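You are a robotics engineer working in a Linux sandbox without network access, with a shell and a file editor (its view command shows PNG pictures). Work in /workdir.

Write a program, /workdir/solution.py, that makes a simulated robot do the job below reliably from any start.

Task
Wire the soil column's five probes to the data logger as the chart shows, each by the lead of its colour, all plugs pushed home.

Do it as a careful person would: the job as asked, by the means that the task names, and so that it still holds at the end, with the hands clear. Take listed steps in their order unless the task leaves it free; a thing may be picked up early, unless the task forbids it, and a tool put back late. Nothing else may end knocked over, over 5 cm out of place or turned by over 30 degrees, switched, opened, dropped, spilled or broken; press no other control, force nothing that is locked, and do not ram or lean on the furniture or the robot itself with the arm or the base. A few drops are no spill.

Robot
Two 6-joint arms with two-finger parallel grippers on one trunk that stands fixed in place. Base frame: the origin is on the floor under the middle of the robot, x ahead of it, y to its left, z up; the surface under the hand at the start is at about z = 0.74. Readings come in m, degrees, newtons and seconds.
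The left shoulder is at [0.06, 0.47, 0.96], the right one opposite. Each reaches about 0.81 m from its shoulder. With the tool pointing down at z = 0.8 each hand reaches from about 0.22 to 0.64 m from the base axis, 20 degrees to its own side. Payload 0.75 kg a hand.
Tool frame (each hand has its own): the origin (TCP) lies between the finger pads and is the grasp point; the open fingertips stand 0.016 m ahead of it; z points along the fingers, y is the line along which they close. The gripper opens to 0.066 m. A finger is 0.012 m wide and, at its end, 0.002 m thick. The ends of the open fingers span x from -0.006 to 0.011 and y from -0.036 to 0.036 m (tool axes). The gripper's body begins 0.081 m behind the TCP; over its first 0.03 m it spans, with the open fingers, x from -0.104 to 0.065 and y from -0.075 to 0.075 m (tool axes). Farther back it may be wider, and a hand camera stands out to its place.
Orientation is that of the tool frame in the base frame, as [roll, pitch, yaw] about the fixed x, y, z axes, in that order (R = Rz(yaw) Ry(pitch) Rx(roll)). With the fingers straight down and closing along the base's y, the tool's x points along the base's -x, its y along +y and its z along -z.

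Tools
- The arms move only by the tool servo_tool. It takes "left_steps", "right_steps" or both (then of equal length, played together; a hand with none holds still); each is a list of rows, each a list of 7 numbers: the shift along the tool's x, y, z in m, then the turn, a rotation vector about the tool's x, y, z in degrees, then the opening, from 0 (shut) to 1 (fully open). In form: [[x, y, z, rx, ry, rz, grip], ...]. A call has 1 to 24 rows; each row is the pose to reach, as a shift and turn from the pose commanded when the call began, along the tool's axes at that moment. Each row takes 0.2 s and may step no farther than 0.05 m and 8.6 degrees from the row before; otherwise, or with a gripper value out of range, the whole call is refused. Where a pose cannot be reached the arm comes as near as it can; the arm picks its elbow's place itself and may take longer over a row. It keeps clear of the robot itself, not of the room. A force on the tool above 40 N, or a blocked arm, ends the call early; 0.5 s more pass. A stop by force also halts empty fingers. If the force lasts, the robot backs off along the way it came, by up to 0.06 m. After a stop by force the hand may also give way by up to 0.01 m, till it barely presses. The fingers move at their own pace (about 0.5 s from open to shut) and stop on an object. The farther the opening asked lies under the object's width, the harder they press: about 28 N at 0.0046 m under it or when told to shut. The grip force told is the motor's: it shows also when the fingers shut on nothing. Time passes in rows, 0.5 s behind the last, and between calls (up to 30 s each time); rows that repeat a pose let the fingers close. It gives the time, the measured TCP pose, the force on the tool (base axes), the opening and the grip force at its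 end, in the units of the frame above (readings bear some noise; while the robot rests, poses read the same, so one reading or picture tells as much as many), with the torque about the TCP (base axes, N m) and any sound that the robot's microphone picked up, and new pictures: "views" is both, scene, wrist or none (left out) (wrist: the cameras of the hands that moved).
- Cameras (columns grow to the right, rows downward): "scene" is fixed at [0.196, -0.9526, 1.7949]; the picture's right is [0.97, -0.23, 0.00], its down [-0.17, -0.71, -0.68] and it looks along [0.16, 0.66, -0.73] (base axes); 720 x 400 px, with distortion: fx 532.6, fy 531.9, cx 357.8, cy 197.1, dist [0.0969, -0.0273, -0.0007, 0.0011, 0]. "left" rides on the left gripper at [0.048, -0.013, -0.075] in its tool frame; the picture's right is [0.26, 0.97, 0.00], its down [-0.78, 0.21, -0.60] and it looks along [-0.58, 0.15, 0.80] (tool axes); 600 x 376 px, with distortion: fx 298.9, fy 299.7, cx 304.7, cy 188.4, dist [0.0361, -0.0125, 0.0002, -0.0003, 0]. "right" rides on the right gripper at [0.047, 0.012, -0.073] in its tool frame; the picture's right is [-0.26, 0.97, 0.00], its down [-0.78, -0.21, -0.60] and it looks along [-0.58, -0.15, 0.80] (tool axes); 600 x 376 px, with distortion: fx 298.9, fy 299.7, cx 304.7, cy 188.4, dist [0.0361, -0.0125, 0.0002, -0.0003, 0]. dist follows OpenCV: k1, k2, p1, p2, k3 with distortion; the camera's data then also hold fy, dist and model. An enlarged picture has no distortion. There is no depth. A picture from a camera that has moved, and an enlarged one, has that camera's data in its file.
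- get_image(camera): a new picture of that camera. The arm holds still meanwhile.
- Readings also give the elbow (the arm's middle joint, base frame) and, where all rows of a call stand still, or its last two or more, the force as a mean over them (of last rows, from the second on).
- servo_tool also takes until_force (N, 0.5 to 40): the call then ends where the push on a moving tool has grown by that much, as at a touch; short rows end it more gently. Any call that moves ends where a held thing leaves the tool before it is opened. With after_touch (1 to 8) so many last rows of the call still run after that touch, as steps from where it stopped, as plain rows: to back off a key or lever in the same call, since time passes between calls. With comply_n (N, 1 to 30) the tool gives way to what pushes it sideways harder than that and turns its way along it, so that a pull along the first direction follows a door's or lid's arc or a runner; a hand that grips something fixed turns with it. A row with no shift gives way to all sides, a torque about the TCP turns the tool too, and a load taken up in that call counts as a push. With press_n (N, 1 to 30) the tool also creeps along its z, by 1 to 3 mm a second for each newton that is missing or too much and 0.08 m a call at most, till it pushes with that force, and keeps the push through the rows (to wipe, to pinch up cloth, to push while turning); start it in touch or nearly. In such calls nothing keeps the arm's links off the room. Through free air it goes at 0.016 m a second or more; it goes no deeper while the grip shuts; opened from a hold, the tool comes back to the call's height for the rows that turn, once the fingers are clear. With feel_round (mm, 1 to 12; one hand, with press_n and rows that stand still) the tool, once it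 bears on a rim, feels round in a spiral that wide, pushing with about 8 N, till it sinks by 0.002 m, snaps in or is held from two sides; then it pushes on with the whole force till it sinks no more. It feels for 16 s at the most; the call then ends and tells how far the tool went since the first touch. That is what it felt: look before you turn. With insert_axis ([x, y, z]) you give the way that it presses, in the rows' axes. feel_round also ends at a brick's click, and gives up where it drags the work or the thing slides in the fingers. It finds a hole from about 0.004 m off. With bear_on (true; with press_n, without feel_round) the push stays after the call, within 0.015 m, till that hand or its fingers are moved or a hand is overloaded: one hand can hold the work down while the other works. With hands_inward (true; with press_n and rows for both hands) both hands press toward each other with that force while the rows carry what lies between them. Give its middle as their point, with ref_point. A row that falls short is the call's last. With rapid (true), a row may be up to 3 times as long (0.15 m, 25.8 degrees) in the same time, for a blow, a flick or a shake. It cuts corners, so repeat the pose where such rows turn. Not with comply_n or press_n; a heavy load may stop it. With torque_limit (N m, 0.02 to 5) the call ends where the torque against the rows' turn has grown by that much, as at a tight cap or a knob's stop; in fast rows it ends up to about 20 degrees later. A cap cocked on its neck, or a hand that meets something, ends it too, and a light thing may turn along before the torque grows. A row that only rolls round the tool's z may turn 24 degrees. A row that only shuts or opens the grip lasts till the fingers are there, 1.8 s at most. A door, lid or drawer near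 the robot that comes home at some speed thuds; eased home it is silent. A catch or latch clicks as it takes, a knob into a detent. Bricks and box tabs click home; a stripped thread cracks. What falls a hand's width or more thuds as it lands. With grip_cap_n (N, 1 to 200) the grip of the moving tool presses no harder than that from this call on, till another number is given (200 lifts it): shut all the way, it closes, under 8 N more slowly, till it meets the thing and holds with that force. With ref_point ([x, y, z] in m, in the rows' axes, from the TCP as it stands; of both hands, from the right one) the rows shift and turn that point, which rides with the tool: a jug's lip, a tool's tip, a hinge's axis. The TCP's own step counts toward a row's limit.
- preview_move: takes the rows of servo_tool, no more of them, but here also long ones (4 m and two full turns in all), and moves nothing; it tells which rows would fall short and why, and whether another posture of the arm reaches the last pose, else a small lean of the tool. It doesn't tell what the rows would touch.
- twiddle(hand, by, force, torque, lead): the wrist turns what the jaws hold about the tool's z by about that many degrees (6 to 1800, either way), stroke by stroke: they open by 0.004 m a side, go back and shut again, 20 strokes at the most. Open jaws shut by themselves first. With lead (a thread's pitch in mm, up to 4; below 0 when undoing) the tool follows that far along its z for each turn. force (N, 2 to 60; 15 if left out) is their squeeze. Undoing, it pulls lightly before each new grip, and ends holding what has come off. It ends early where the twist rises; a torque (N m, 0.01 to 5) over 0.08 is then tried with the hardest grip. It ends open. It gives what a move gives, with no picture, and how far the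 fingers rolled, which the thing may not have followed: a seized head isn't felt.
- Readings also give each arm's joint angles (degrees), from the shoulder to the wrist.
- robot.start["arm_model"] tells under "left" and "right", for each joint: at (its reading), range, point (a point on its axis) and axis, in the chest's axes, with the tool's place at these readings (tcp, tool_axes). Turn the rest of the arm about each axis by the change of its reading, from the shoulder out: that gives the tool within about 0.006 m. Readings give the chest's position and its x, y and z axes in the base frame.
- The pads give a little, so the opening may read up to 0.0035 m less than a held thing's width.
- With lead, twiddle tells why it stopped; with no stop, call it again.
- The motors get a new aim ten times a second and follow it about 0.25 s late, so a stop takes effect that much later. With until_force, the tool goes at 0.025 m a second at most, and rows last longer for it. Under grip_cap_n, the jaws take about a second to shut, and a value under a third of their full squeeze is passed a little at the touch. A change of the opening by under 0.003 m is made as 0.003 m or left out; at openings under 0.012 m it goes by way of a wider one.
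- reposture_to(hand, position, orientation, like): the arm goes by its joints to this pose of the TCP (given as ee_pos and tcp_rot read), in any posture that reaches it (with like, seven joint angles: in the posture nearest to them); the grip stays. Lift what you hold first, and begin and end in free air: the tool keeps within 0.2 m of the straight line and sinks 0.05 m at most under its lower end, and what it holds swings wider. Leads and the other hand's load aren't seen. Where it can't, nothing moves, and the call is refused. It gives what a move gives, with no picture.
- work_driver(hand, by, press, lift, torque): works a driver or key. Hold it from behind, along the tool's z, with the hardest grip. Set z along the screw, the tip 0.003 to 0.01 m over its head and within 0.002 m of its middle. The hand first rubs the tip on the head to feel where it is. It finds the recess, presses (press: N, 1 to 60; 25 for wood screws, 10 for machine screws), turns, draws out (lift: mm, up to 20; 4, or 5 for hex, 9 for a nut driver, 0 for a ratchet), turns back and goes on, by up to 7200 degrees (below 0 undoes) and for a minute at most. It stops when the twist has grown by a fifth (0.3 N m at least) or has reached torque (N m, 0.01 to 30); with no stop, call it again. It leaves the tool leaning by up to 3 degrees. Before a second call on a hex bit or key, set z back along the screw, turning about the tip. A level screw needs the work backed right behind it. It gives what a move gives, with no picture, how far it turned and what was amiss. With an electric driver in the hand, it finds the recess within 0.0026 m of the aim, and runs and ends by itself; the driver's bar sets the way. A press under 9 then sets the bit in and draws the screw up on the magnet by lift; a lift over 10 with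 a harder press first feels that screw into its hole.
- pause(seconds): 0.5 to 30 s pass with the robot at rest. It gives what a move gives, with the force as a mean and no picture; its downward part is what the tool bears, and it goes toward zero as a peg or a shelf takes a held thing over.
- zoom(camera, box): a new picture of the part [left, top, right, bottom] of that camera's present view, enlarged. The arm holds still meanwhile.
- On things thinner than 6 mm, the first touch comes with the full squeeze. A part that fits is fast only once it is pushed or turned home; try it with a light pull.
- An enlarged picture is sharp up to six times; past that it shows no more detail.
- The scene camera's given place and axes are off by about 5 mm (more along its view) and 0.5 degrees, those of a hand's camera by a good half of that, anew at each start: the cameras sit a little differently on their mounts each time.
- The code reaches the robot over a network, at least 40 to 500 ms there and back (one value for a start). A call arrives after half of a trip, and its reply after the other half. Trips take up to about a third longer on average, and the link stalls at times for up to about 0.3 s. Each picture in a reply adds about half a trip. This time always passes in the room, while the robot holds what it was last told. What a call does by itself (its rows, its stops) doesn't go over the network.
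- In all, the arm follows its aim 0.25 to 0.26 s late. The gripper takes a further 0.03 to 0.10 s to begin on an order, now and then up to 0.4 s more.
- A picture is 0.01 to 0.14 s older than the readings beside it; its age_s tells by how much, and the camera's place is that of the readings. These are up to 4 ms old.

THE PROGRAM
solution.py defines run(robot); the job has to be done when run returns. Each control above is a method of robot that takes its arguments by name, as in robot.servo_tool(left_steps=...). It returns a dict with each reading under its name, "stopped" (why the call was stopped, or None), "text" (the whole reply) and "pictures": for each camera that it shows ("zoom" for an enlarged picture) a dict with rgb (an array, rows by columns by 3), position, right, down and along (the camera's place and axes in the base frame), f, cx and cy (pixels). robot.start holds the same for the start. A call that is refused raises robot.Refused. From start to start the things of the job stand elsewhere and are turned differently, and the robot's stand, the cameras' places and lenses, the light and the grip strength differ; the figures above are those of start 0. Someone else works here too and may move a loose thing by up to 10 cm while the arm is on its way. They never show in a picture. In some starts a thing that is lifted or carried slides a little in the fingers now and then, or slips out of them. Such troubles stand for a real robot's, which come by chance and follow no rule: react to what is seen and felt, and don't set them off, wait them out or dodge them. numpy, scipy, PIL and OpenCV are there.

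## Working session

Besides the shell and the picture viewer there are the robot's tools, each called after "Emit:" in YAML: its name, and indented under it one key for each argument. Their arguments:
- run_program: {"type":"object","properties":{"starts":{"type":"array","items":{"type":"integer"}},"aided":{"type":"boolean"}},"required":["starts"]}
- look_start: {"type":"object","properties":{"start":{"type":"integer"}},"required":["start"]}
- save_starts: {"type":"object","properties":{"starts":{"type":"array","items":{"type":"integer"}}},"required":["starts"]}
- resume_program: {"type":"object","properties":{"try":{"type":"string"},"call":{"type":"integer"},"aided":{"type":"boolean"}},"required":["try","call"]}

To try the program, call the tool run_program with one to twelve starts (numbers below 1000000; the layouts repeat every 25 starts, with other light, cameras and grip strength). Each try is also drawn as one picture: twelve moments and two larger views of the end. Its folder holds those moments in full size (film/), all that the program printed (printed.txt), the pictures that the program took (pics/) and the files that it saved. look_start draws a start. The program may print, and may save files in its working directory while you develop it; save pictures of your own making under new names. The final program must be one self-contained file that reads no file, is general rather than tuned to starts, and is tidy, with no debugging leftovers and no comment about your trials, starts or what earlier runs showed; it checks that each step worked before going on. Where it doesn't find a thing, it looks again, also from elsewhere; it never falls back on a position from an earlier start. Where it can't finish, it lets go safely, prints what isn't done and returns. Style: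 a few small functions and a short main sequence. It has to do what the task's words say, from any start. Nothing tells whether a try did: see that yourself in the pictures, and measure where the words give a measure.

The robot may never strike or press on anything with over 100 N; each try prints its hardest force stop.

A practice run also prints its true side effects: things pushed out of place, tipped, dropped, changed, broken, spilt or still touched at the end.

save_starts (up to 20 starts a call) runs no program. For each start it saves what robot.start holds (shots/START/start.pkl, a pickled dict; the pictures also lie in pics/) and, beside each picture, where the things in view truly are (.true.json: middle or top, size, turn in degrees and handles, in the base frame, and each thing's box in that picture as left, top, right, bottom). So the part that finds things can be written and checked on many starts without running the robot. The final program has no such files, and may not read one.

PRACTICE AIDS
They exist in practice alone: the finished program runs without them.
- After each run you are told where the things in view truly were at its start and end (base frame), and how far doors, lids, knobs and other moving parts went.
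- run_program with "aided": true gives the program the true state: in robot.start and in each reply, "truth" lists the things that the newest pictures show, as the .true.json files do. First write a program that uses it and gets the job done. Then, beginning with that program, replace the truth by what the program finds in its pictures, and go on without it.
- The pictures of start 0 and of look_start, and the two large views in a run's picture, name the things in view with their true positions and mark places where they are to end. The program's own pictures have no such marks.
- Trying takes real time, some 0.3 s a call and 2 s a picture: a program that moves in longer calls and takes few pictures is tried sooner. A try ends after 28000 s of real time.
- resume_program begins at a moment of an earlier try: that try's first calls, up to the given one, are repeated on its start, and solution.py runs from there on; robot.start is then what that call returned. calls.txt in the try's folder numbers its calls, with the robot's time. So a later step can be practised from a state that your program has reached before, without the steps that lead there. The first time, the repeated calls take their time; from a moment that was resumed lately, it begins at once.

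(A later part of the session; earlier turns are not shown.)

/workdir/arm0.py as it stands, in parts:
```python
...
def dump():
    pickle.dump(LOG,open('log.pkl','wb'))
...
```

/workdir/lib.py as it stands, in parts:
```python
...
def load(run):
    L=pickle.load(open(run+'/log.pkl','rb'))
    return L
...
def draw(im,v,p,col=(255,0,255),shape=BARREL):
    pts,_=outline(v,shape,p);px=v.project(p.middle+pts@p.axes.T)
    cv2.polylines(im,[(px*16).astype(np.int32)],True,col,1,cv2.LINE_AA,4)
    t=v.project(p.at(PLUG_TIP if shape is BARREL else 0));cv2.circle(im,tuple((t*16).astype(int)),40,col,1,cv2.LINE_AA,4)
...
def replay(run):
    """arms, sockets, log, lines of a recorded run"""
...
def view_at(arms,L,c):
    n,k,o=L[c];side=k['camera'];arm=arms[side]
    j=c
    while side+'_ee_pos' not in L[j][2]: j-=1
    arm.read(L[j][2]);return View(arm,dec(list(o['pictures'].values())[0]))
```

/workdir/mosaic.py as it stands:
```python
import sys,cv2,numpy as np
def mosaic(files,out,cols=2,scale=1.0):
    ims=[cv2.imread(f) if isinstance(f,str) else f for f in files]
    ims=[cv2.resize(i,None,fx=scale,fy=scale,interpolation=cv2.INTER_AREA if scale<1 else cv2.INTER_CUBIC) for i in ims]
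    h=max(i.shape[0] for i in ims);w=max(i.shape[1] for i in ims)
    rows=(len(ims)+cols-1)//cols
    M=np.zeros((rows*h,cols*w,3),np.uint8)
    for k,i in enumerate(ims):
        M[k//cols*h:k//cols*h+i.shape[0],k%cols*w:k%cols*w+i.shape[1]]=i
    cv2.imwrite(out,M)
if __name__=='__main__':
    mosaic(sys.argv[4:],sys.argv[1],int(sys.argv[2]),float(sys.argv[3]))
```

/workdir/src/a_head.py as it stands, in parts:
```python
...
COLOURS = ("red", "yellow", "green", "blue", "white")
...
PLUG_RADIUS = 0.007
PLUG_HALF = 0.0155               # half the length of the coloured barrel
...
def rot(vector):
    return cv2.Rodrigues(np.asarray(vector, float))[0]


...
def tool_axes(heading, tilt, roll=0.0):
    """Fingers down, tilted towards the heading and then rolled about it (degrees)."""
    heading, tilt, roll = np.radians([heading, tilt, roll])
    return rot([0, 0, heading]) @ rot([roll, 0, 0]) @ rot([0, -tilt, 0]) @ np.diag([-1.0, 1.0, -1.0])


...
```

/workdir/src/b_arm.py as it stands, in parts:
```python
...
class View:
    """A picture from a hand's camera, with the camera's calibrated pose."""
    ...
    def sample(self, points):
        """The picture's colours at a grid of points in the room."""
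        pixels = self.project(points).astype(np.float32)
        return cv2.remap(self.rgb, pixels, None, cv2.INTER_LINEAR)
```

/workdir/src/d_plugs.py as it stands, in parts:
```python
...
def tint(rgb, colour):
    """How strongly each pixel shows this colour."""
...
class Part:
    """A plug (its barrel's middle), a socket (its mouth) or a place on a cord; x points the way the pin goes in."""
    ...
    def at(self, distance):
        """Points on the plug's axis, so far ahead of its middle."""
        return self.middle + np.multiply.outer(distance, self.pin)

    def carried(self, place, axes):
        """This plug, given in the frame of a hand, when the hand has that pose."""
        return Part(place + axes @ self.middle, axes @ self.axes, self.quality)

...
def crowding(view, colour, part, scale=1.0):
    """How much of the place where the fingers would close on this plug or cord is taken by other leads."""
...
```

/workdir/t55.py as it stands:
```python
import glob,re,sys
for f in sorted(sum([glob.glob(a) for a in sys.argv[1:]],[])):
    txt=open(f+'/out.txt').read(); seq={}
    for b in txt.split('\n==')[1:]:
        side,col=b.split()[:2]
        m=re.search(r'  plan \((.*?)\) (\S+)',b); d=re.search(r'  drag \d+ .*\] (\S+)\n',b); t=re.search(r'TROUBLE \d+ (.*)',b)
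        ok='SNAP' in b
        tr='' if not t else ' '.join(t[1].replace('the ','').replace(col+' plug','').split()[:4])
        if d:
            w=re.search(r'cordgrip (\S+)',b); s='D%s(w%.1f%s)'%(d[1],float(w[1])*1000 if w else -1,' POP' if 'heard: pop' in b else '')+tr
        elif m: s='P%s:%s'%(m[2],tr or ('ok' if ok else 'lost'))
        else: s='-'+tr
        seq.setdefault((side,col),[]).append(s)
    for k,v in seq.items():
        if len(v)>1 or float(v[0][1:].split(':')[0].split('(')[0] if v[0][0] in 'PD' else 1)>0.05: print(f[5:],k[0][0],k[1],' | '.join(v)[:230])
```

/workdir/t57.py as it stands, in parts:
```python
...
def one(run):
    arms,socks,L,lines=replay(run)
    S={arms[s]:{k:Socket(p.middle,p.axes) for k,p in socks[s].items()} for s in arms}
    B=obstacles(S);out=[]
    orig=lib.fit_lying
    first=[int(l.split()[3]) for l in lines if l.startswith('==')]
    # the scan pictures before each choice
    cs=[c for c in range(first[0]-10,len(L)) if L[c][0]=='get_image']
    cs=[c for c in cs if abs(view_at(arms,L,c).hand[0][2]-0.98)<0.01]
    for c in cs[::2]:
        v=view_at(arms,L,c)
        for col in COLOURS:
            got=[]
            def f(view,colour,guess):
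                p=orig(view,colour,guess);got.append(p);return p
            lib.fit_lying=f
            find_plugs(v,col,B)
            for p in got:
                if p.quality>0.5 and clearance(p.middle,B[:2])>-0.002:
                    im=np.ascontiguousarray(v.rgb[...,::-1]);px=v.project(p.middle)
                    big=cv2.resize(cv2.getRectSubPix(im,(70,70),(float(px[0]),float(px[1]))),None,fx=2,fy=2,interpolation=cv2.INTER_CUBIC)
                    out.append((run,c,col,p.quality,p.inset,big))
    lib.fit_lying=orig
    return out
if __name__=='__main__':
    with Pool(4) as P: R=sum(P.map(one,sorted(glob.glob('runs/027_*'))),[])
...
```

View /workdir/v/a.png

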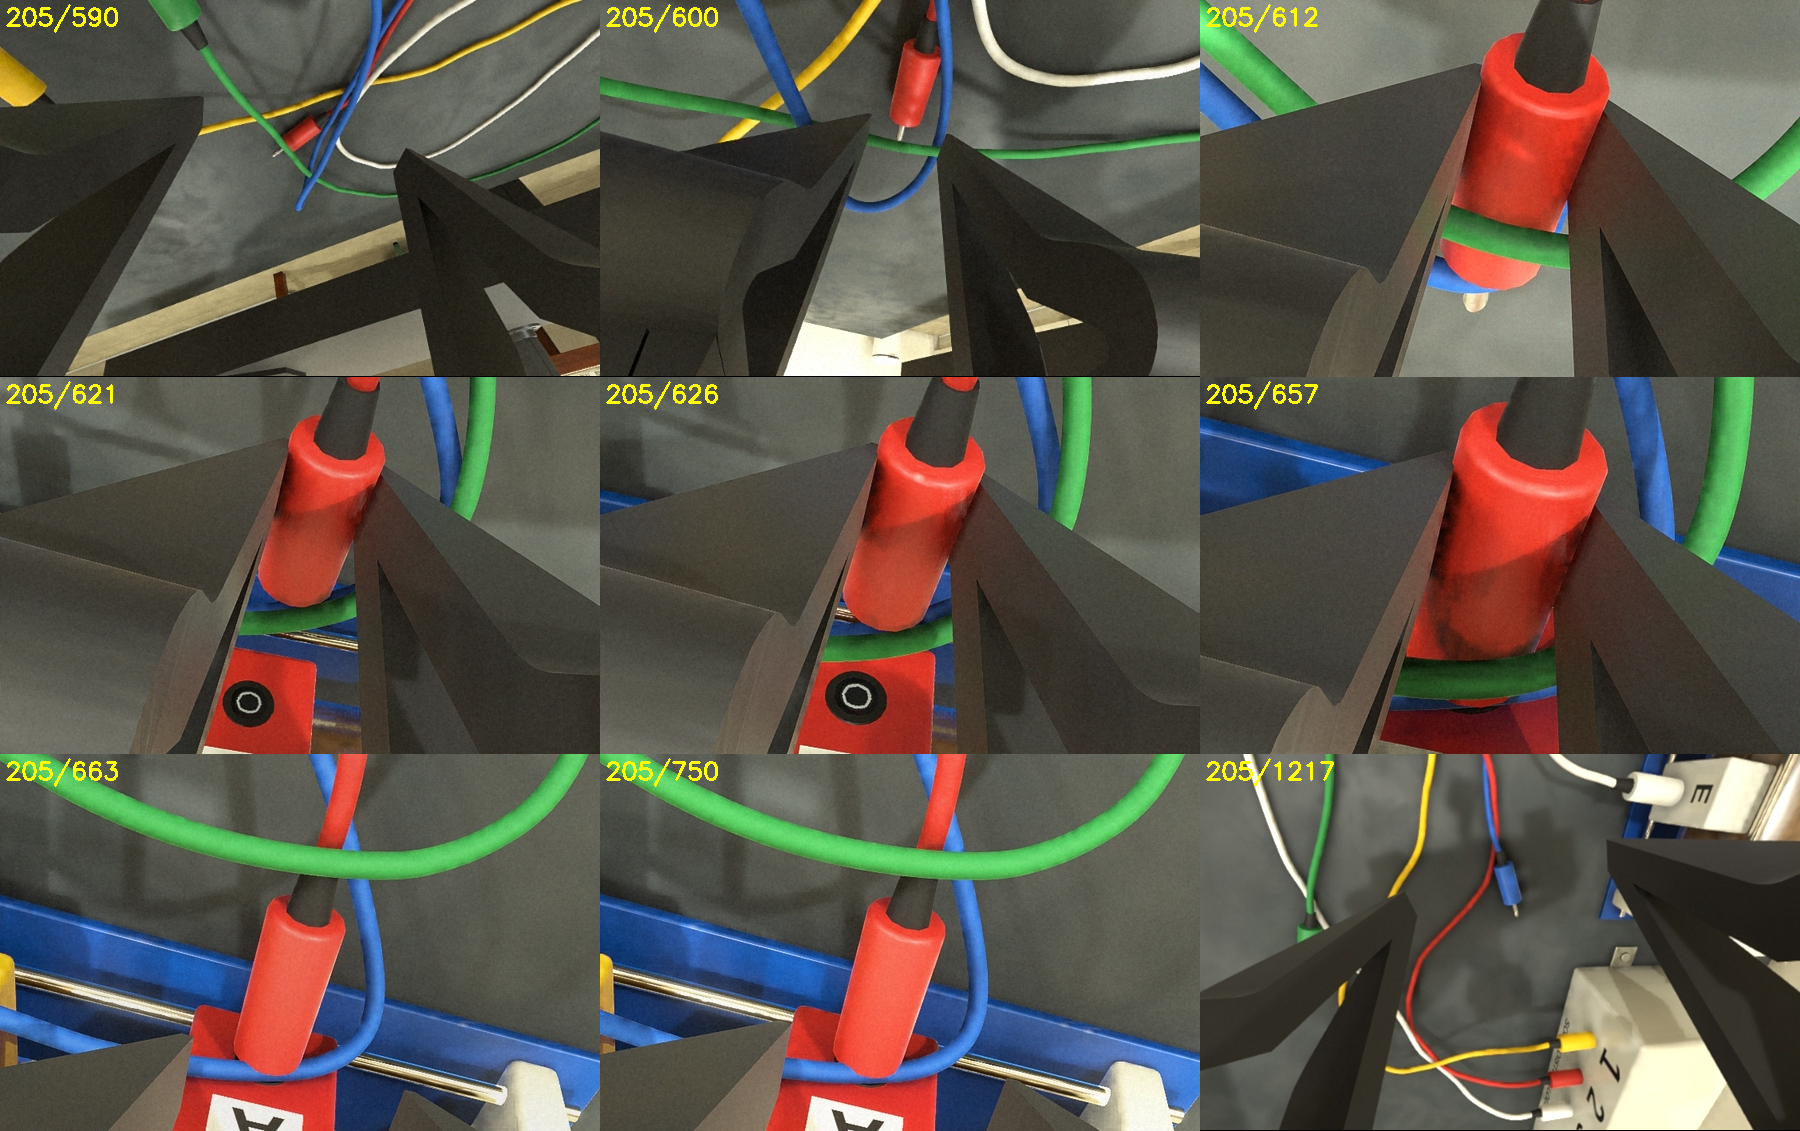

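```bash
cd /workdir && python t55.py 'runs/028_*' | cut -c1-220; grep -nE 'True$|stopped|Stopped|force' runs/028_start{208,210,214}/out.txt | cut -c1-220 | head; grep -E 'cordhover|cordgrip' runs/028_*/out.txt | cut -c10-110; head -c 600 runs/028_start210/calls.txt
```

```text
028_start200 l red D0.16(w1.9) | P0.0:ok
028_start200 l yellow D0.0(w-1.0) | D0.0(w-1.0) | P0.0:ok
028_start200 r yellow D0.0(w1.5) | P0.0:ok
028_start201 r yellow D0.0(w1.9) | P0.0:ok
028_start202 l blue D0.0(w1.9) | P0.0:ok
028_start202 l white P0.0:sits badly in fingers | P0.0:ok
028_start203 l red D0.0(w1.7) | P0.0:ok
028_start203 r blue D0.0(w2.0) | P0.13:ok
028_start205 l blue D0.0(w2.9) | P0.0:ok
028_start205 l red D0.0(w1.9) | P0.03:lost
028_start205 r blue P0.04:right arm was stopped | P0.14:has to be gripped
028_start206 r yellow P0.0:fingers did not close | P0.01:fingers did not close | P0.0:ok
028_start206 r white D0.1(w-1.0) | P0.0:ok
028_start207 l blue D0.0(w2.5) | P0.0:ok
028_start207 l red D0.05(w2.7) | D0.16(w1.9) | P0.0:ok
028_start208 l blue D0.0(w2.2) | P0.0:ok
028_start208 r blue D0.0(w2.0) | P0.0:ok
028_start208 r red P0.05:sits badly in fingers | P0.0:ok
028_start210 l red D0.0(w2.4) | P0.01:ok
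028_start210 r yellow D0.0(w2.0) | D0.1(w1.9) | P0.0:place is out of | D0.0(w2.4) | P0.0:sits badly in fingers | P0.0:ok
028_start210 r white P0.0:would not go in | P0.0:ok
028_start214 l yellow D0.0(w1.9) | D0.28(w3.1) | P0.16:ok
028_start214 r yellow P0.02:fingers did not close | D0.02(w2.8) | P0.0:ok
028_start217 r yellow D0.01(w2.9) | P0.0:ok
028_start217 r white P0.0:would not go in | P0.0:ok
runs/028_start210/out.txt:423:   push 797 27.0 [ 5.1 -1.8 -2.9] [-3.4 -0.5  1.5] stopped in row 1 (right hand): the force on the tool passed its limit at 40 N (the readings are from after the stop); the commanded pose is
runs/028_start214/out.txt:481:   push 984 28.0 [11.2 -0.4 -0.6] [-0.1  0.9  5.7] stopped in row 1 (right hand): the force on the tool passed its limit at 40 N (the readings are from after the stop); the commanded pose is
start200/out.txt:  cordhover 150 [1.3 0.1 0. ] 0.0
start200/out.txt:  cordgrip 0.0019 [-0.8  0.2  3. ]
start200/out.txt:  cordhover 192 [ 2.  -0.2  0. ] 0.09
start200/out.txt:  cordhover 229 [ 0.3 -0.   0. ] 0.07
start200/out.txt:  cordhover 634 [ 0.7 -0.   0. ] 0.0
start200/out.txt:  cordgrip 0.0015 [-10.6  -3.1   8.1]
start201/out.txt:  cordhover 556 [-0.3 -0.   0. ] 0.0
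start201/out.txt:  cordgrip 0.0019 [-9.2 -4.1 10.1]
start202/out.txt:  cordhover 131 [ 1.  -0.1  0. ] 0.0
start202/out.txt:  cordgrip 0.0019 [-11.2   0.2  13.5]
start203/out.txt:  cordhover 146 [ 1.  -0.1  0. ] 0.0
start203/out.txt:  cordgrip 0.0017 [-7.5 -0.6  5.4]
start203/out.txt:  cordhover 583 [0. 0. 0.] 0.0
start203/out.txt:  cordgrip 0.002 [-8.4 -5.5  5.1]
start205/out.txt:  cordhover 150 [1.  1.4 0. ] 0.0
start205/out.txt:  cordgrip 0.0029 [-1.3  0.5 -0.3]
start205/out.txt:  cordhover 192 [3. 0. 0.] 0.0
start205/out.txt:  cordgrip 0.0019 [-7.9  2.5 13.3]
start206/out.txt:  cordhover 716 [ 1.3 -0.2  0. ] 0.18
start207/out.txt:  cordhover 163 [ 5.6 -0.8  0. ] 0.0
start207/out.txt:  cordgrip 0.0025 [-12.5   0.2  12.7]
start207/out.txt:  cordhover 504 [-0.3  0.   0. ] 0.0
start207/out.txt:  cordgrip 0.0027 [-10.1  10.5  12.7]
start207/out.txt:  cordhover 540 [ 6.4 -0.6  0. ] 0.0
start207/out.txt:  cordgrip 0.0019 [ 1.8 -1.8 12.2]
start208/out.txt:  cordhover 162 [1.3 0.  0. ] 0.0
start208/out.txt:  cordgrip 0.0022 [2.2 0.  6.7]
start208/out.txt:  cordhover 584 [0. 0. 0.] 0.0
start208/out.txt:  cordgrip 0.002 [-13.5  -5.6   9.3]
start210/out.txt:  cordhover 149 [0.6 0.1 0. ] 0.0
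start210/out.txt:  cordgrip 0.0024 [-4.9  0.7  6. ]
start210/out.txt:  cordhover 557 [ 0.3 -0.   0. ] 0.0
start210/out.txt:  cordgrip 0.002 [-8.3 -4.8  4. ]
start210/out.txt:  cordhover 1112 [-0.1 -1.3  0. ] 0.0
start210/out.txt:  cordgrip 0.0019 [-11.7 -11.5   2.9]
start210/out.txt:  cordhover 1190 [-0.3  0.1  0. ] 0.0
start210/out.txt:  cordgrip 0.0024 [-0.8  0.5  9.6]
start214/out.txt:  cordhover 144 [2.  0.1 0. ] 0.0
start214/out.txt:  cordgrip 0.0019 [-7.6  3.8 12.2]
start214/out.txt:  cordhover 544 [0.8 0.6 0. ] 0.04
start214/out.txt:  cordgrip 0.0031 [-4.7  5.2  6.4]
start214/out.txt:  cordhover 747 [-0.3 -0.1  0. ] 0.0
start214/out.txt:  cordgrip 0.0028 [-5.7 -4.7 12.8]
start217/out.txt:  cordhover 490 [0. 0. 0.] 0.0
start217/out.txt:  cordgrip 0.0029 [-8.6 -4.6  3.3]
1 4.2 s servo_tool
2 6.6 s servo_tool
3 7.6 s pause
4 8.7 s pause
5 9.8 s pause
6 10.8 s pause
7 10.9 s get_image
8 14.1 s servo_tool
9 15.2 s pause
10 16.2 s pause
11 17.3 s pause
12 18.4 s pause
13 19.4 s pause
14 19.5 s get_image
15 21.5 s servo_tool
16 22.6 s pause
17 23.6 s pause
18 23.7 s get_image
19 27.2 s servo_tool
20 28.3 s pause
21 29.3 s pause
22 30.4 s pause
23 30.5 s get_image
24 32.7 s servo_tool
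25 33.8 s pause
26 34.9 s pause
27 34.9 s get_image
28 37.7 s servo_tool
29 38.8 s pause
30 39.9 s pause
31 39.9 s get_image
32 42.1 s servo_tool
33 43.1 s pause
34 44.2 s pause
35 45.
```

```bash
cd /workdir && awk '/^== right white/{n++} n==1' runs/028_start210/out.txt | sed -n '1,/TROUBLE/p' | grep -E 'plan|hover|held|socket|tip|push|entered|roll' | cut -c1-110 | awk '!/push/ || (++k%3==0)' | head -70; echo; awk '/^== right white/{n++} n==1' runs/028_start217/out.txt | sed -n '1,/TROUBLE/p' | grep -E 'plan|hover|held|socket|tip|push|entered|roll' | cut -c1-110 | awk '!/push/ || (++k%4==0)' | head -60
```

```text
  plan (0, 0, 15, 0.028, 0.007) 0.0
  hover 752 [ 0.3923 -0.2615  0.7462] 0.38 83.4 0.61
   held 765 [-4.1 -0.6 17.3] tilt 34.7 yaw -1.6 0.61 
  roll 0
   held 773 [-4.1 -0.6 17.3] tilt 34.7 yaw -1.6 0.61 KEPT 0.50
   socket [-1.2  0.2  0.2] 0.84
   held 779 [-4.1 -0.6 17.3] tilt 34.7 yaw -1.6 0.61 KEPT 0.45
   socket [-0.5  0.2  0.2] 0.91
   tip [-1.9 -0.5 -1.9]
   push 785 5.0 [ 2.3 -1.9 -0.9] [-15.8  -8.6   2.3] None  
   push 788 7.0 [ 5.8 -2.1 -0.8] [-18.4  -9.2   3.6] None  
   push 791 15.0 [ 7.1 -2.5  0. ] [-26.7  -8.2   4.4] None  
   push 794 21.0 [ 7.4 -2.3 -0.2] [-32.3  -9.    4.9] None  
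   push 797 27.0 [ 5.1 -1.8 -2.9] [-3.4 -0.5  1.5] stopped in row 1 (right hand): the force on the tool passed
   held 803 [-3.7 -0.3 17.4] tilt 37.2 yaw -1.0 0.67 
  entered 3.7 [-1.7 -5.3]
   held 811 [-3.1 -0.2 16.7] tilt 37.6 yaw -0.6 0.72 
  roll 0
   held 820 [-3.1 -0.2 16.7] tilt 37.6 yaw -0.6 0.72 KEPT 0.48
   socket [-1.4  0.4  0.3] 0.47
   held 828 [-3.7 -0.7 17. ] tilt 36.8 yaw -1.6 0.52 
   socket [-1.7  0.2  0.6] 0.67
   tip [-0.5 -0.5  1.2]
   push 834 5.0 [ 3.7 -0.6  0.1] [-12.2  -7.    0.8] None  
   push 837 10.0 [ 6.1 -0.7 -0.3] [-15.4  -6.6   4. ] None  
   push 840 15.0 [ 6.9 -1.1 -0.4] [-27.8 -11.9   5.5] None  
   held 844 [-3.7 -0.7 17. ] tilt 36.8 yaw -1.6 0.52 KEPT 0.59
  entered 5.4 [ 0.8 -1.4]
   held 855 [-3.7 -0.5 17.2] tilt 37.5 yaw -0.5 0.72 
  roll 0
   held 864 [-3.8 -0.5 17. ] tilt 36.9 yaw -1.6 0.55 
   socket [-1.7  0.3  0.6] 0.55
   held 872 [-3.8 -0.5 17. ] tilt 36.9 yaw -1.6 0.55 KEPT 0.50
   socket [-0.3 -0.1 -0.1] 0.92
   tip [-1.3 -0.4 -0.7]
   push 878 3.0 [ 3.7 -1.8 -1.4] [-12.5  -9.2   3.7] None  
   push 881 7.0 [ 5.8 -2.3 -0.4] [-12.9  -7.    4.3] None  
   push 884 15.0 [ 7.2 -1.7 -0. ] [-26.  -11.    3.6] None  
   push 887 21.0 [ 7.2 -1.5 -0.2] [-30.9  -9.5   5.3] None  
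   push 890 27.0 [ 7.4 -1.6 -0.3] [-33.9  -8.5   4.6] None  
   held 901 [-3.8 -0.5 17. ] tilt 36.9 yaw -1.6 0.55 KEPT 0.69
  entered 7.0 [ 0.3 -0.4]

  plan (0, 0, 10, 0.028, 0.007) 0.0
  hover 670 [ 0.2876 -0.2224  0.7476] -0.01 -120.6 0.81
   held 682 [-4.   0.2 12. ] tilt 6.0 yaw -0.5 0.44 
  roll 10
   held 691 [-4.   0.2 12. ] tilt 6.0 yaw -0.5 0.44 KEPT 0.59
   socket [ 0.4 -0.1 -0.4] 1.0
   held 699 [-4.   0.2 12. ] tilt 6.0 yaw -0.5 0.44 KEPT 0.47
   socket [-0.2  0.3  0.1] 1.0
   tip [ 0.2 -0.8 -0.5]
   push 706 9.0 [ 1.3  0.2 -0.8] [-13.8  -3.2   3.7] None  
   held 713 [-4.   0.2 12. ] tilt 6.0 yaw -0.5 0.44 KEPT 0.42
  entered 0.9 [ 1.  -0.5]
   held 720 [-3.7  0.2 12.3] tilt 5.3 yaw -0.3 0.42 
  roll 10
   held 729 [-3.7  0.2 12.3] tilt 5.3 yaw -0.3 0.42 KEPT 0.58
   socket [ 0.2  0.1 -0.3] 1.0
   held 733 [-3.7  0.2 12.3] tilt 5.3 yaw -0.3 0.42 KEPT 0.48
   socket [ 0.1 -0.1 -0.3] 1.0
   tip [ 0.3  0.1 -0.7]
   push 737 3.0 [ 0.7  0.3 -0.2] [-13.   -4.6   0.6] None  
   push 741 11.0 [ 1.   0.3 -0.4] [-14.   -1.7   2.3] None  
   held 748 [-3.2  0.6  9.6] tilt -2.4 yaw 0.2 0.47 
  entered -0.0 [0.  6.9]
   held 756 [-3.9  0.1 12.8] tilt 3.9 yaw 0.1 0.44 
  roll 10
   held 761 [-3.9  0.1 12.8] tilt 3.9 yaw 0.1 0.44 KEPT 0.64
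   socket [ 0.3 -0.2 -0.5] 1.0
   held 768 [-3.9  0.1 12.8] tilt 3.9 yaw 0.1 0.44 KEPT 0.53
   socket [ 0.1  0.4 -0.1] 1.0
   tip [-1.6 -1.3 -1. ]
   push 773 3.0 [ 1.3 -2.7 -1.7] [-16.   -5.9   2.2] None  
   push 777 11.0 [ 1.6 -2.3 -2.1] [-16.6  -4.5   1.3] None  
   held 785 [-3.1  0.5 12.3] tilt 8.7 yaw -1.0 0.44 
  entered 0.6 [-1.6 -3.5]
```

```bash
cd /workdir && cat > t62.py <<'EOF'
from lib import *
import sys
ims=[]
for a in sys.argv[2:]:
    run,cs=a.split(':');arms,socks,L,lines=replay('runs/'+run)
    for c in map(int,cs.split(',')):
        v=view_at(arms,L,c);im=np.ascontiguousarray(v.rgb[...,::-1])
        t=np.dstack([tint(v.rgb,sys.argv[1]).clip(0,255).astype(np.uint8)]*3)
        for l in lines:
            m=re.match(r'   held %d \[([^\]]*)\] tilt (\S+) yaw (\S+)'%c,l)
            if m:
                mid=np.array(m[1].split(),float)/1000;tl,yw=np.radians([float(m[2]),float(m[3])])
                p=Part(mid,tool_axes(0,np.degrees(tl)).T@rot([0,0,yw])).carried(*v.hand);draw(t,v,p)
            m=re.match(r'  hover %d \[([^\]]*)\] (\S+) (\S+)'%c,l)
            if m:
                p=Part(np.array(m[1].split(),float),rot([0,0,np.radians(float(m[3]))])@rot([0,-np.arcsin(float(m[2])),0]));draw(t,v,p)
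        cv2.putText(im,'%s/%d'%(run[9:],c),(5,25),0,0.8,(0,255,255),2);ims+=[im,t]
mosaic(ims,'v/a.png',4,0.8)
EOF
python t62.py white 028_start210:752,765,773 028_start217:682,691,699,720,761; grep -A40 '^== right white' runs/028_start217/out.txt | grep held | tail -4
```

```text
   held 720 [-3.7  0.2 12.3] tilt 5.3 yaw -0.3 0.42 
   held 1175 [-2.6  0.7 11.5] tilt 12.7 yaw -0.9 0.44 
   held 1183 [-2.6  0.7 11.5] tilt 12.7 yaw -0.9 0.44 KEPT 0.58
   held 1191 [-2.6  0.7 11.5] tilt 12.7 yaw -0.9 0.44 KEPT 0.45
```

View /workdir/v/a.png

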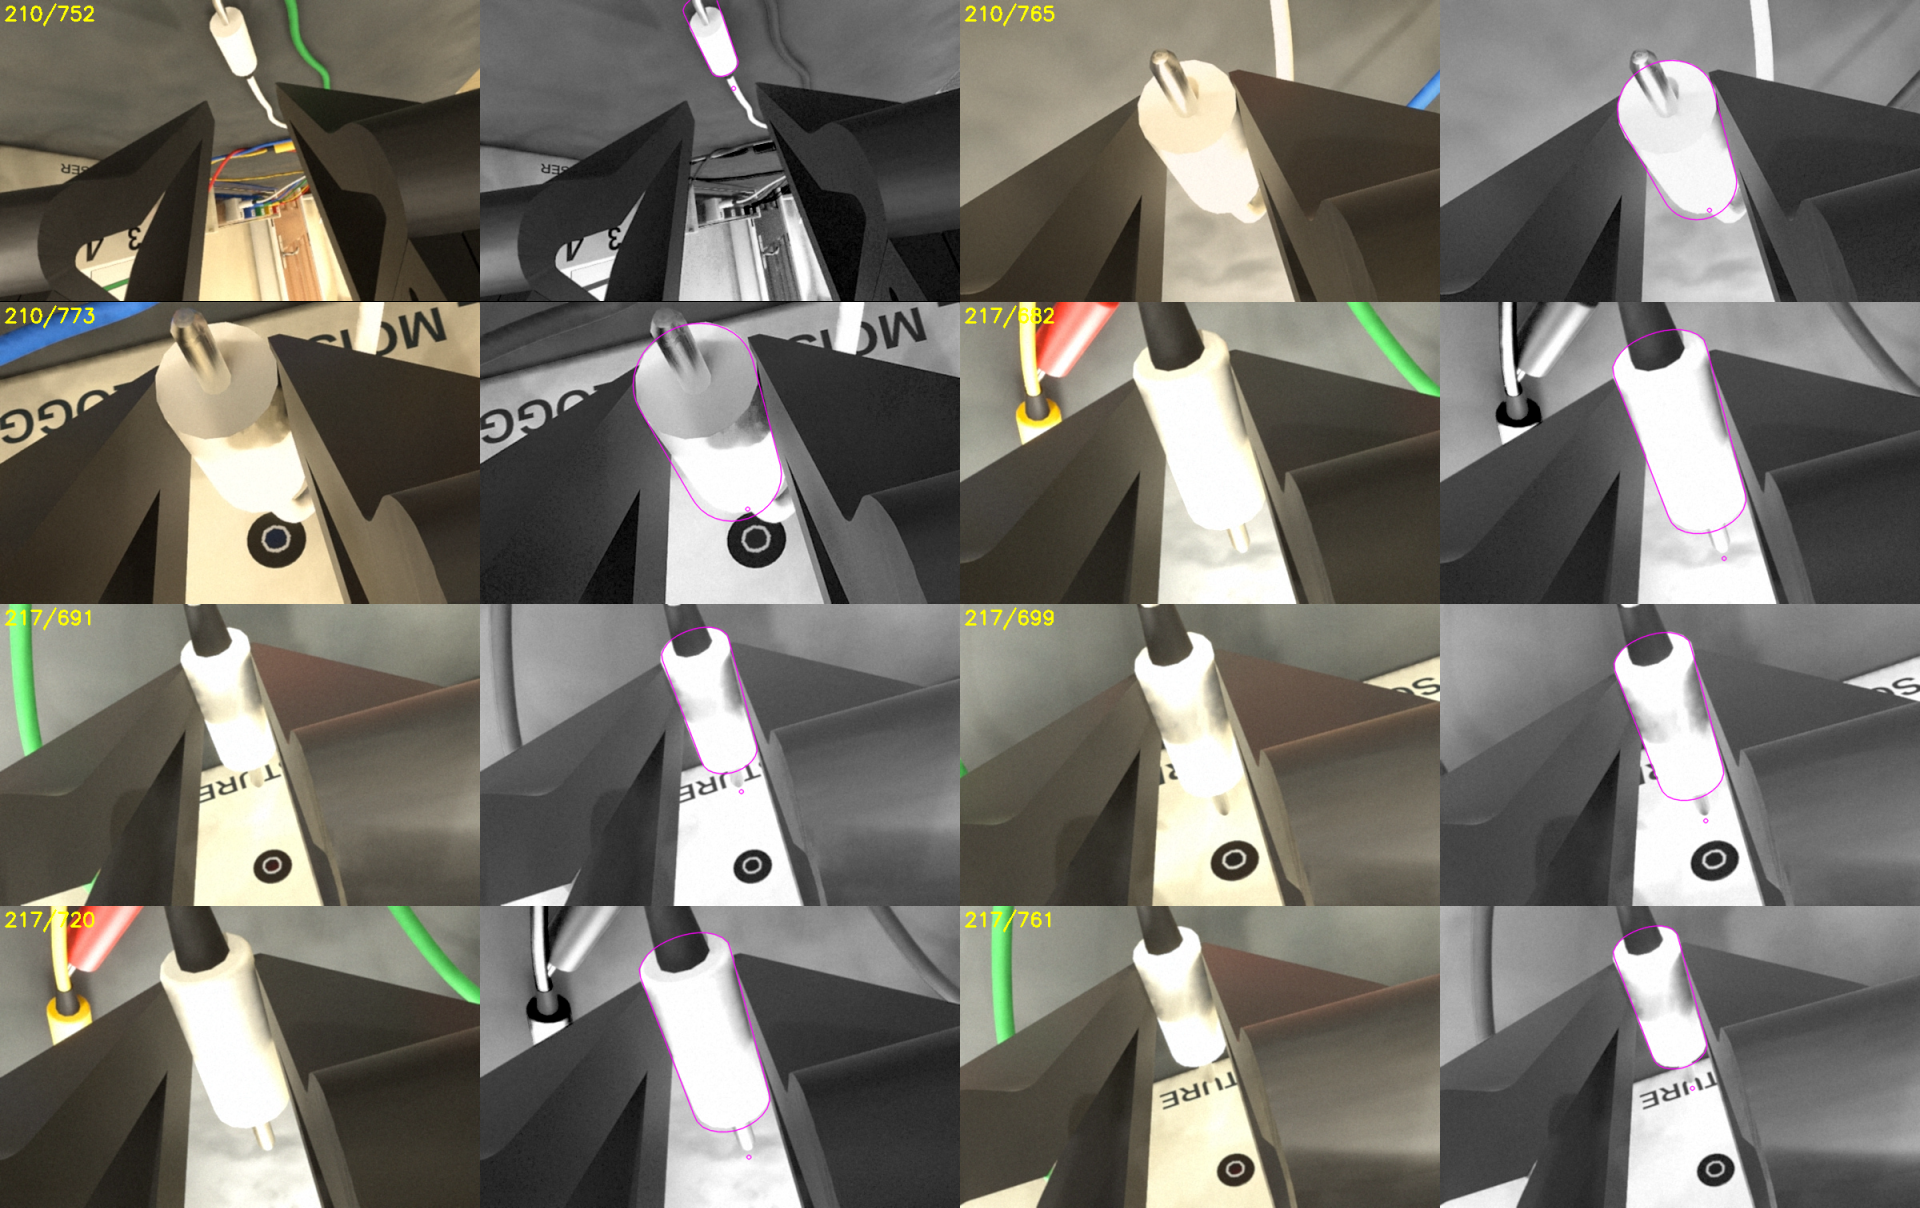

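```bash
cd /workdir && cat > t63.py <<'EOF'
"""statistics of first held views: boot darkness and foreign cords"""
from lib import *
import sys
from multiprocessing import Pool
def leads(view,colour,points):
    rgb = view.sample(points)
    limits = {other: 45 for other in COLOURS} | {"white": 1.6 * np.median(tint(view.rgb, "white")) + 50}
    return {other:(tint(rgb, other) > limits[other])&(tint(rgb, colour) < limits[colour]) for other in COLOURS if other != colour}
def one(run):
    arms,socks,L,lines=replay(run);out=[]
    for i,l in enumerate(lines):
        if l.startswith('=='): col=l.split()[2]
        m=re.match(r'   held (\d+) \[([^\]]*)\] tilt (\S+) yaw (\S+) (\S+)',l)
        if m and lines[i+1].startswith('  roll'):
            c=int(m[1]);v=view_at(arms,L,c)
            mid=np.array(m[2].split(),float)/1000;tl,yw=np.radians([float(m[3]),float(m[4])])
            h=Part(mid,tool_axes(0,np.degrees(tl)).T@rot([0,0,yw]),float(m[5]))
            out.append((run[5:],c,col,h,v.rgb,dict(v.__dict__,arm=None,rgb=None)))
    return out
if __name__=='__main__':
    with Pool(2) as P: R=sum(P.map(one,sorted(glob.glob('runs/02[78]_*'))),[])
    pickle.dump([(a,b,c,(h.middle,h.axes,h.quality),cv2.imencode('.png',r)[1],d) for a,b,c,h,r,d in R],open('/tmp/held.pkl','wb'));print(len(R))
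EOF
sed -i 's/return out$/return [(a,b,c,(h.middle,h.axes,h.quality),cv2.imencode(".png",r)[1],d) for a,b,c,h,r,d in out]/; s/pickle.dump(\[.*in R\],/pickle.dump(R,/' t63.py; time python t63.py
cat > t64.py <<'EOF'
from lib import *
def held_views():
    for run,c,col,h,png,d in pickle.load(open('/tmp/held.pkl','rb')):
        v=View.__new__(View);v.__dict__=dict(d,rgb=cv2.imdecode(png,1));yield run,c,col,Part(*h),v
if __name__=='__main__':
    S=[]
    for run,c,col,h,v in held_views():
        p=h.carried(*v.hand)
        boot=v.sample(p.at(-PLUG_HALF-np.linspace(0.001,0.004,7))[None]).max(2)
        barrel=v.sample(p.at(np.linspace(-0.012,0.012,9))[None]+PLUG_RADIUS*p.axes[:,2]).max(2)
        top=np.vstack([p.at(np.linspace(-0.012,0.015,28))+PLUG_RADIUS*p.axes[:,2],p.at(np.linspace(0.024,0.028,5))])
        rgb=v.sample(top[None])
        f={o:int(((tint(rgb,o)>45)&(tint(rgb,o)>tint(rgb,col)*(col!='white'))).sum()) for o in COLOURS[:4] if o!=col}
        w=int(((tint(rgb,'white')>130)&(tint(rgb,col)<30)).sum()) if col!='white' else 0
        S.append((run,c,col,np.median(boot)/np.median(barrel),max(f.values()),w,h.quality))
    print('boot',[(s[0][9:],s[1],s[2],round(float(s[3]),2)) for s in sorted(S,key=lambda s:-s[3])[:10]])
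    print('col',[(s[0][9:],s[1],s[2],s[4]) for s in sorted(S,key=lambda s:-s[4])[:12]])
    print('white',[(s[0][9:],s[1],s[2],s[5]) for s in sorted(S,key=lambda s:-s[5])[:12]])
    print('q white',np.sort([s[6] for s in S if s[2]=='white']))
EOF
python t64.py
```

```text
254
boot [('210', 811, 'white', 1.0), ('119', 1154, 'white', 1.0), ('210', 855, 'white', 1.0), ('210', 765, 'white', 0.92), ('115', 527, 'green', 0.46), ('210', 956, 'green', 0.39), ('217', 1098, 'red', 0.39), ('210', 607, 'blue', 0.38), ('121', 160, 'green', 0.38), ('109', 611, 'green', 0.38)]
col [('205', 612, 'red', 5), ('200', 998, 'yellow', 2), ('121', 306, 'white', 1), ('214', 1117, 'yellow', 1), ('103', 180, 'red', 0), ('103', 257, 'white', 0), ('103', 381, 'blue', 0), ('103', 461, 'green', 0), ('103', 664, 'blue', 0), ('103', 733, 'yellow', 0), ('103', 884, 'red', 0), ('103', 994, 'white', 0)]
white [('112', 770, 'yellow', 33), ('124', 1073, 'yellow', 33), ('210', 1274, 'yellow', 33), ('217', 983, 'yellow', 33), ('217', 1025, 'yellow', 33), ('200', 998, 'yellow', 32), ('214', 871, 'blue', 32), ('210', 607, 'blue', 31), ('217', 1098, 'red', 31), ('119', 1021, 'blue', 30), ('214', 1117, 'yellow', 30), ('112', 698, 'red', 29)]
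q white [0.42 0.42 0.44 0.44 0.44 0.44 0.44 0.45 0.45 0.47 0.47 0.47 0.47 0.48 0.52 0.52 0.58 0.59 0.61 0.66 0.66 0.67 0.67 0.69 0.69 0.69 0.69 0.69 0.69 0.69 0.69 0.69 0.7  0.7  0.7  0.7  0.7  0.7  0.7
 0.7  0.72 0.72 0.72 0.72 0.72 0.72 0.72 0.72 0.72 0.72 0.73 0.73 0.73 0.73 0.73 0.75 0.77 0.78]
real	0m1.834s
user	0m3.063s
sys	0m0.268s
```

```bash
cd /workdir && cat > t65.py <<'EOF'
from lib import *
S=[]
for run in sorted(glob.glob('runs/02[78]_*')):
    arms,socks,L,lines=replay(run)
    for l in lines:
        if l.startswith('=='): col=l.split()[2]
        m=re.match(r'  hover (\d+) \[([^\]]*)\] (\S+) (\S+)',l)
        if m:
            c=int(m[1]);v=view_at(arms,L,c)
            p=Part(np.array(m[2].split(),float),rot([0,0,np.radians(float(m[4]))])@rot([0,-np.arcsin(float(m[3])),0]))
            k=crowding(v,col,Part(p.at(0.028),p.axes),1.3)
            im=np.ascontiguousarray(v.rgb[:260,150:450,::-1]);cv2.putText(im,'%s/%d %s %.2f'%(run[14:],c,col[0],k),(5,20),0,0.6,(0,255,255),2)
            S.append((k,im))
S.sort(key=lambda s:-s[0]);print(len(S),np.array([s[0] for s in S]).round(2)[:70])
mosaic([s[1] for s in S[:42]],'v/a.png',7,0.9)
EOF
python t65.py
```

```text
254 [0.75 0.4  0.25 0.18 0.15 0.13 0.13 0.12 0.11 0.11 0.11 0.09 0.09 0.09 0.09 0.09 0.08 0.07 0.06 0.05 0.04 0.04 0.04 0.03 0.03 0.03 0.03 0.03 0.02 0.02 0.02 0.02 0.02 0.02 0.02 0.02 0.02 0.02 0.02
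 0.02 0.02 0.02 0.02 0.02 0.02 0.02 0.02 0.02 0.02 0.02 0.02 0.02 0.02 0.02 0.02 0.02 0.02 0.02 0.01 0.01 0.01 0.01 0.01 0.01 0.01 0.01 0.01 0.01 0.01 0.01]
```

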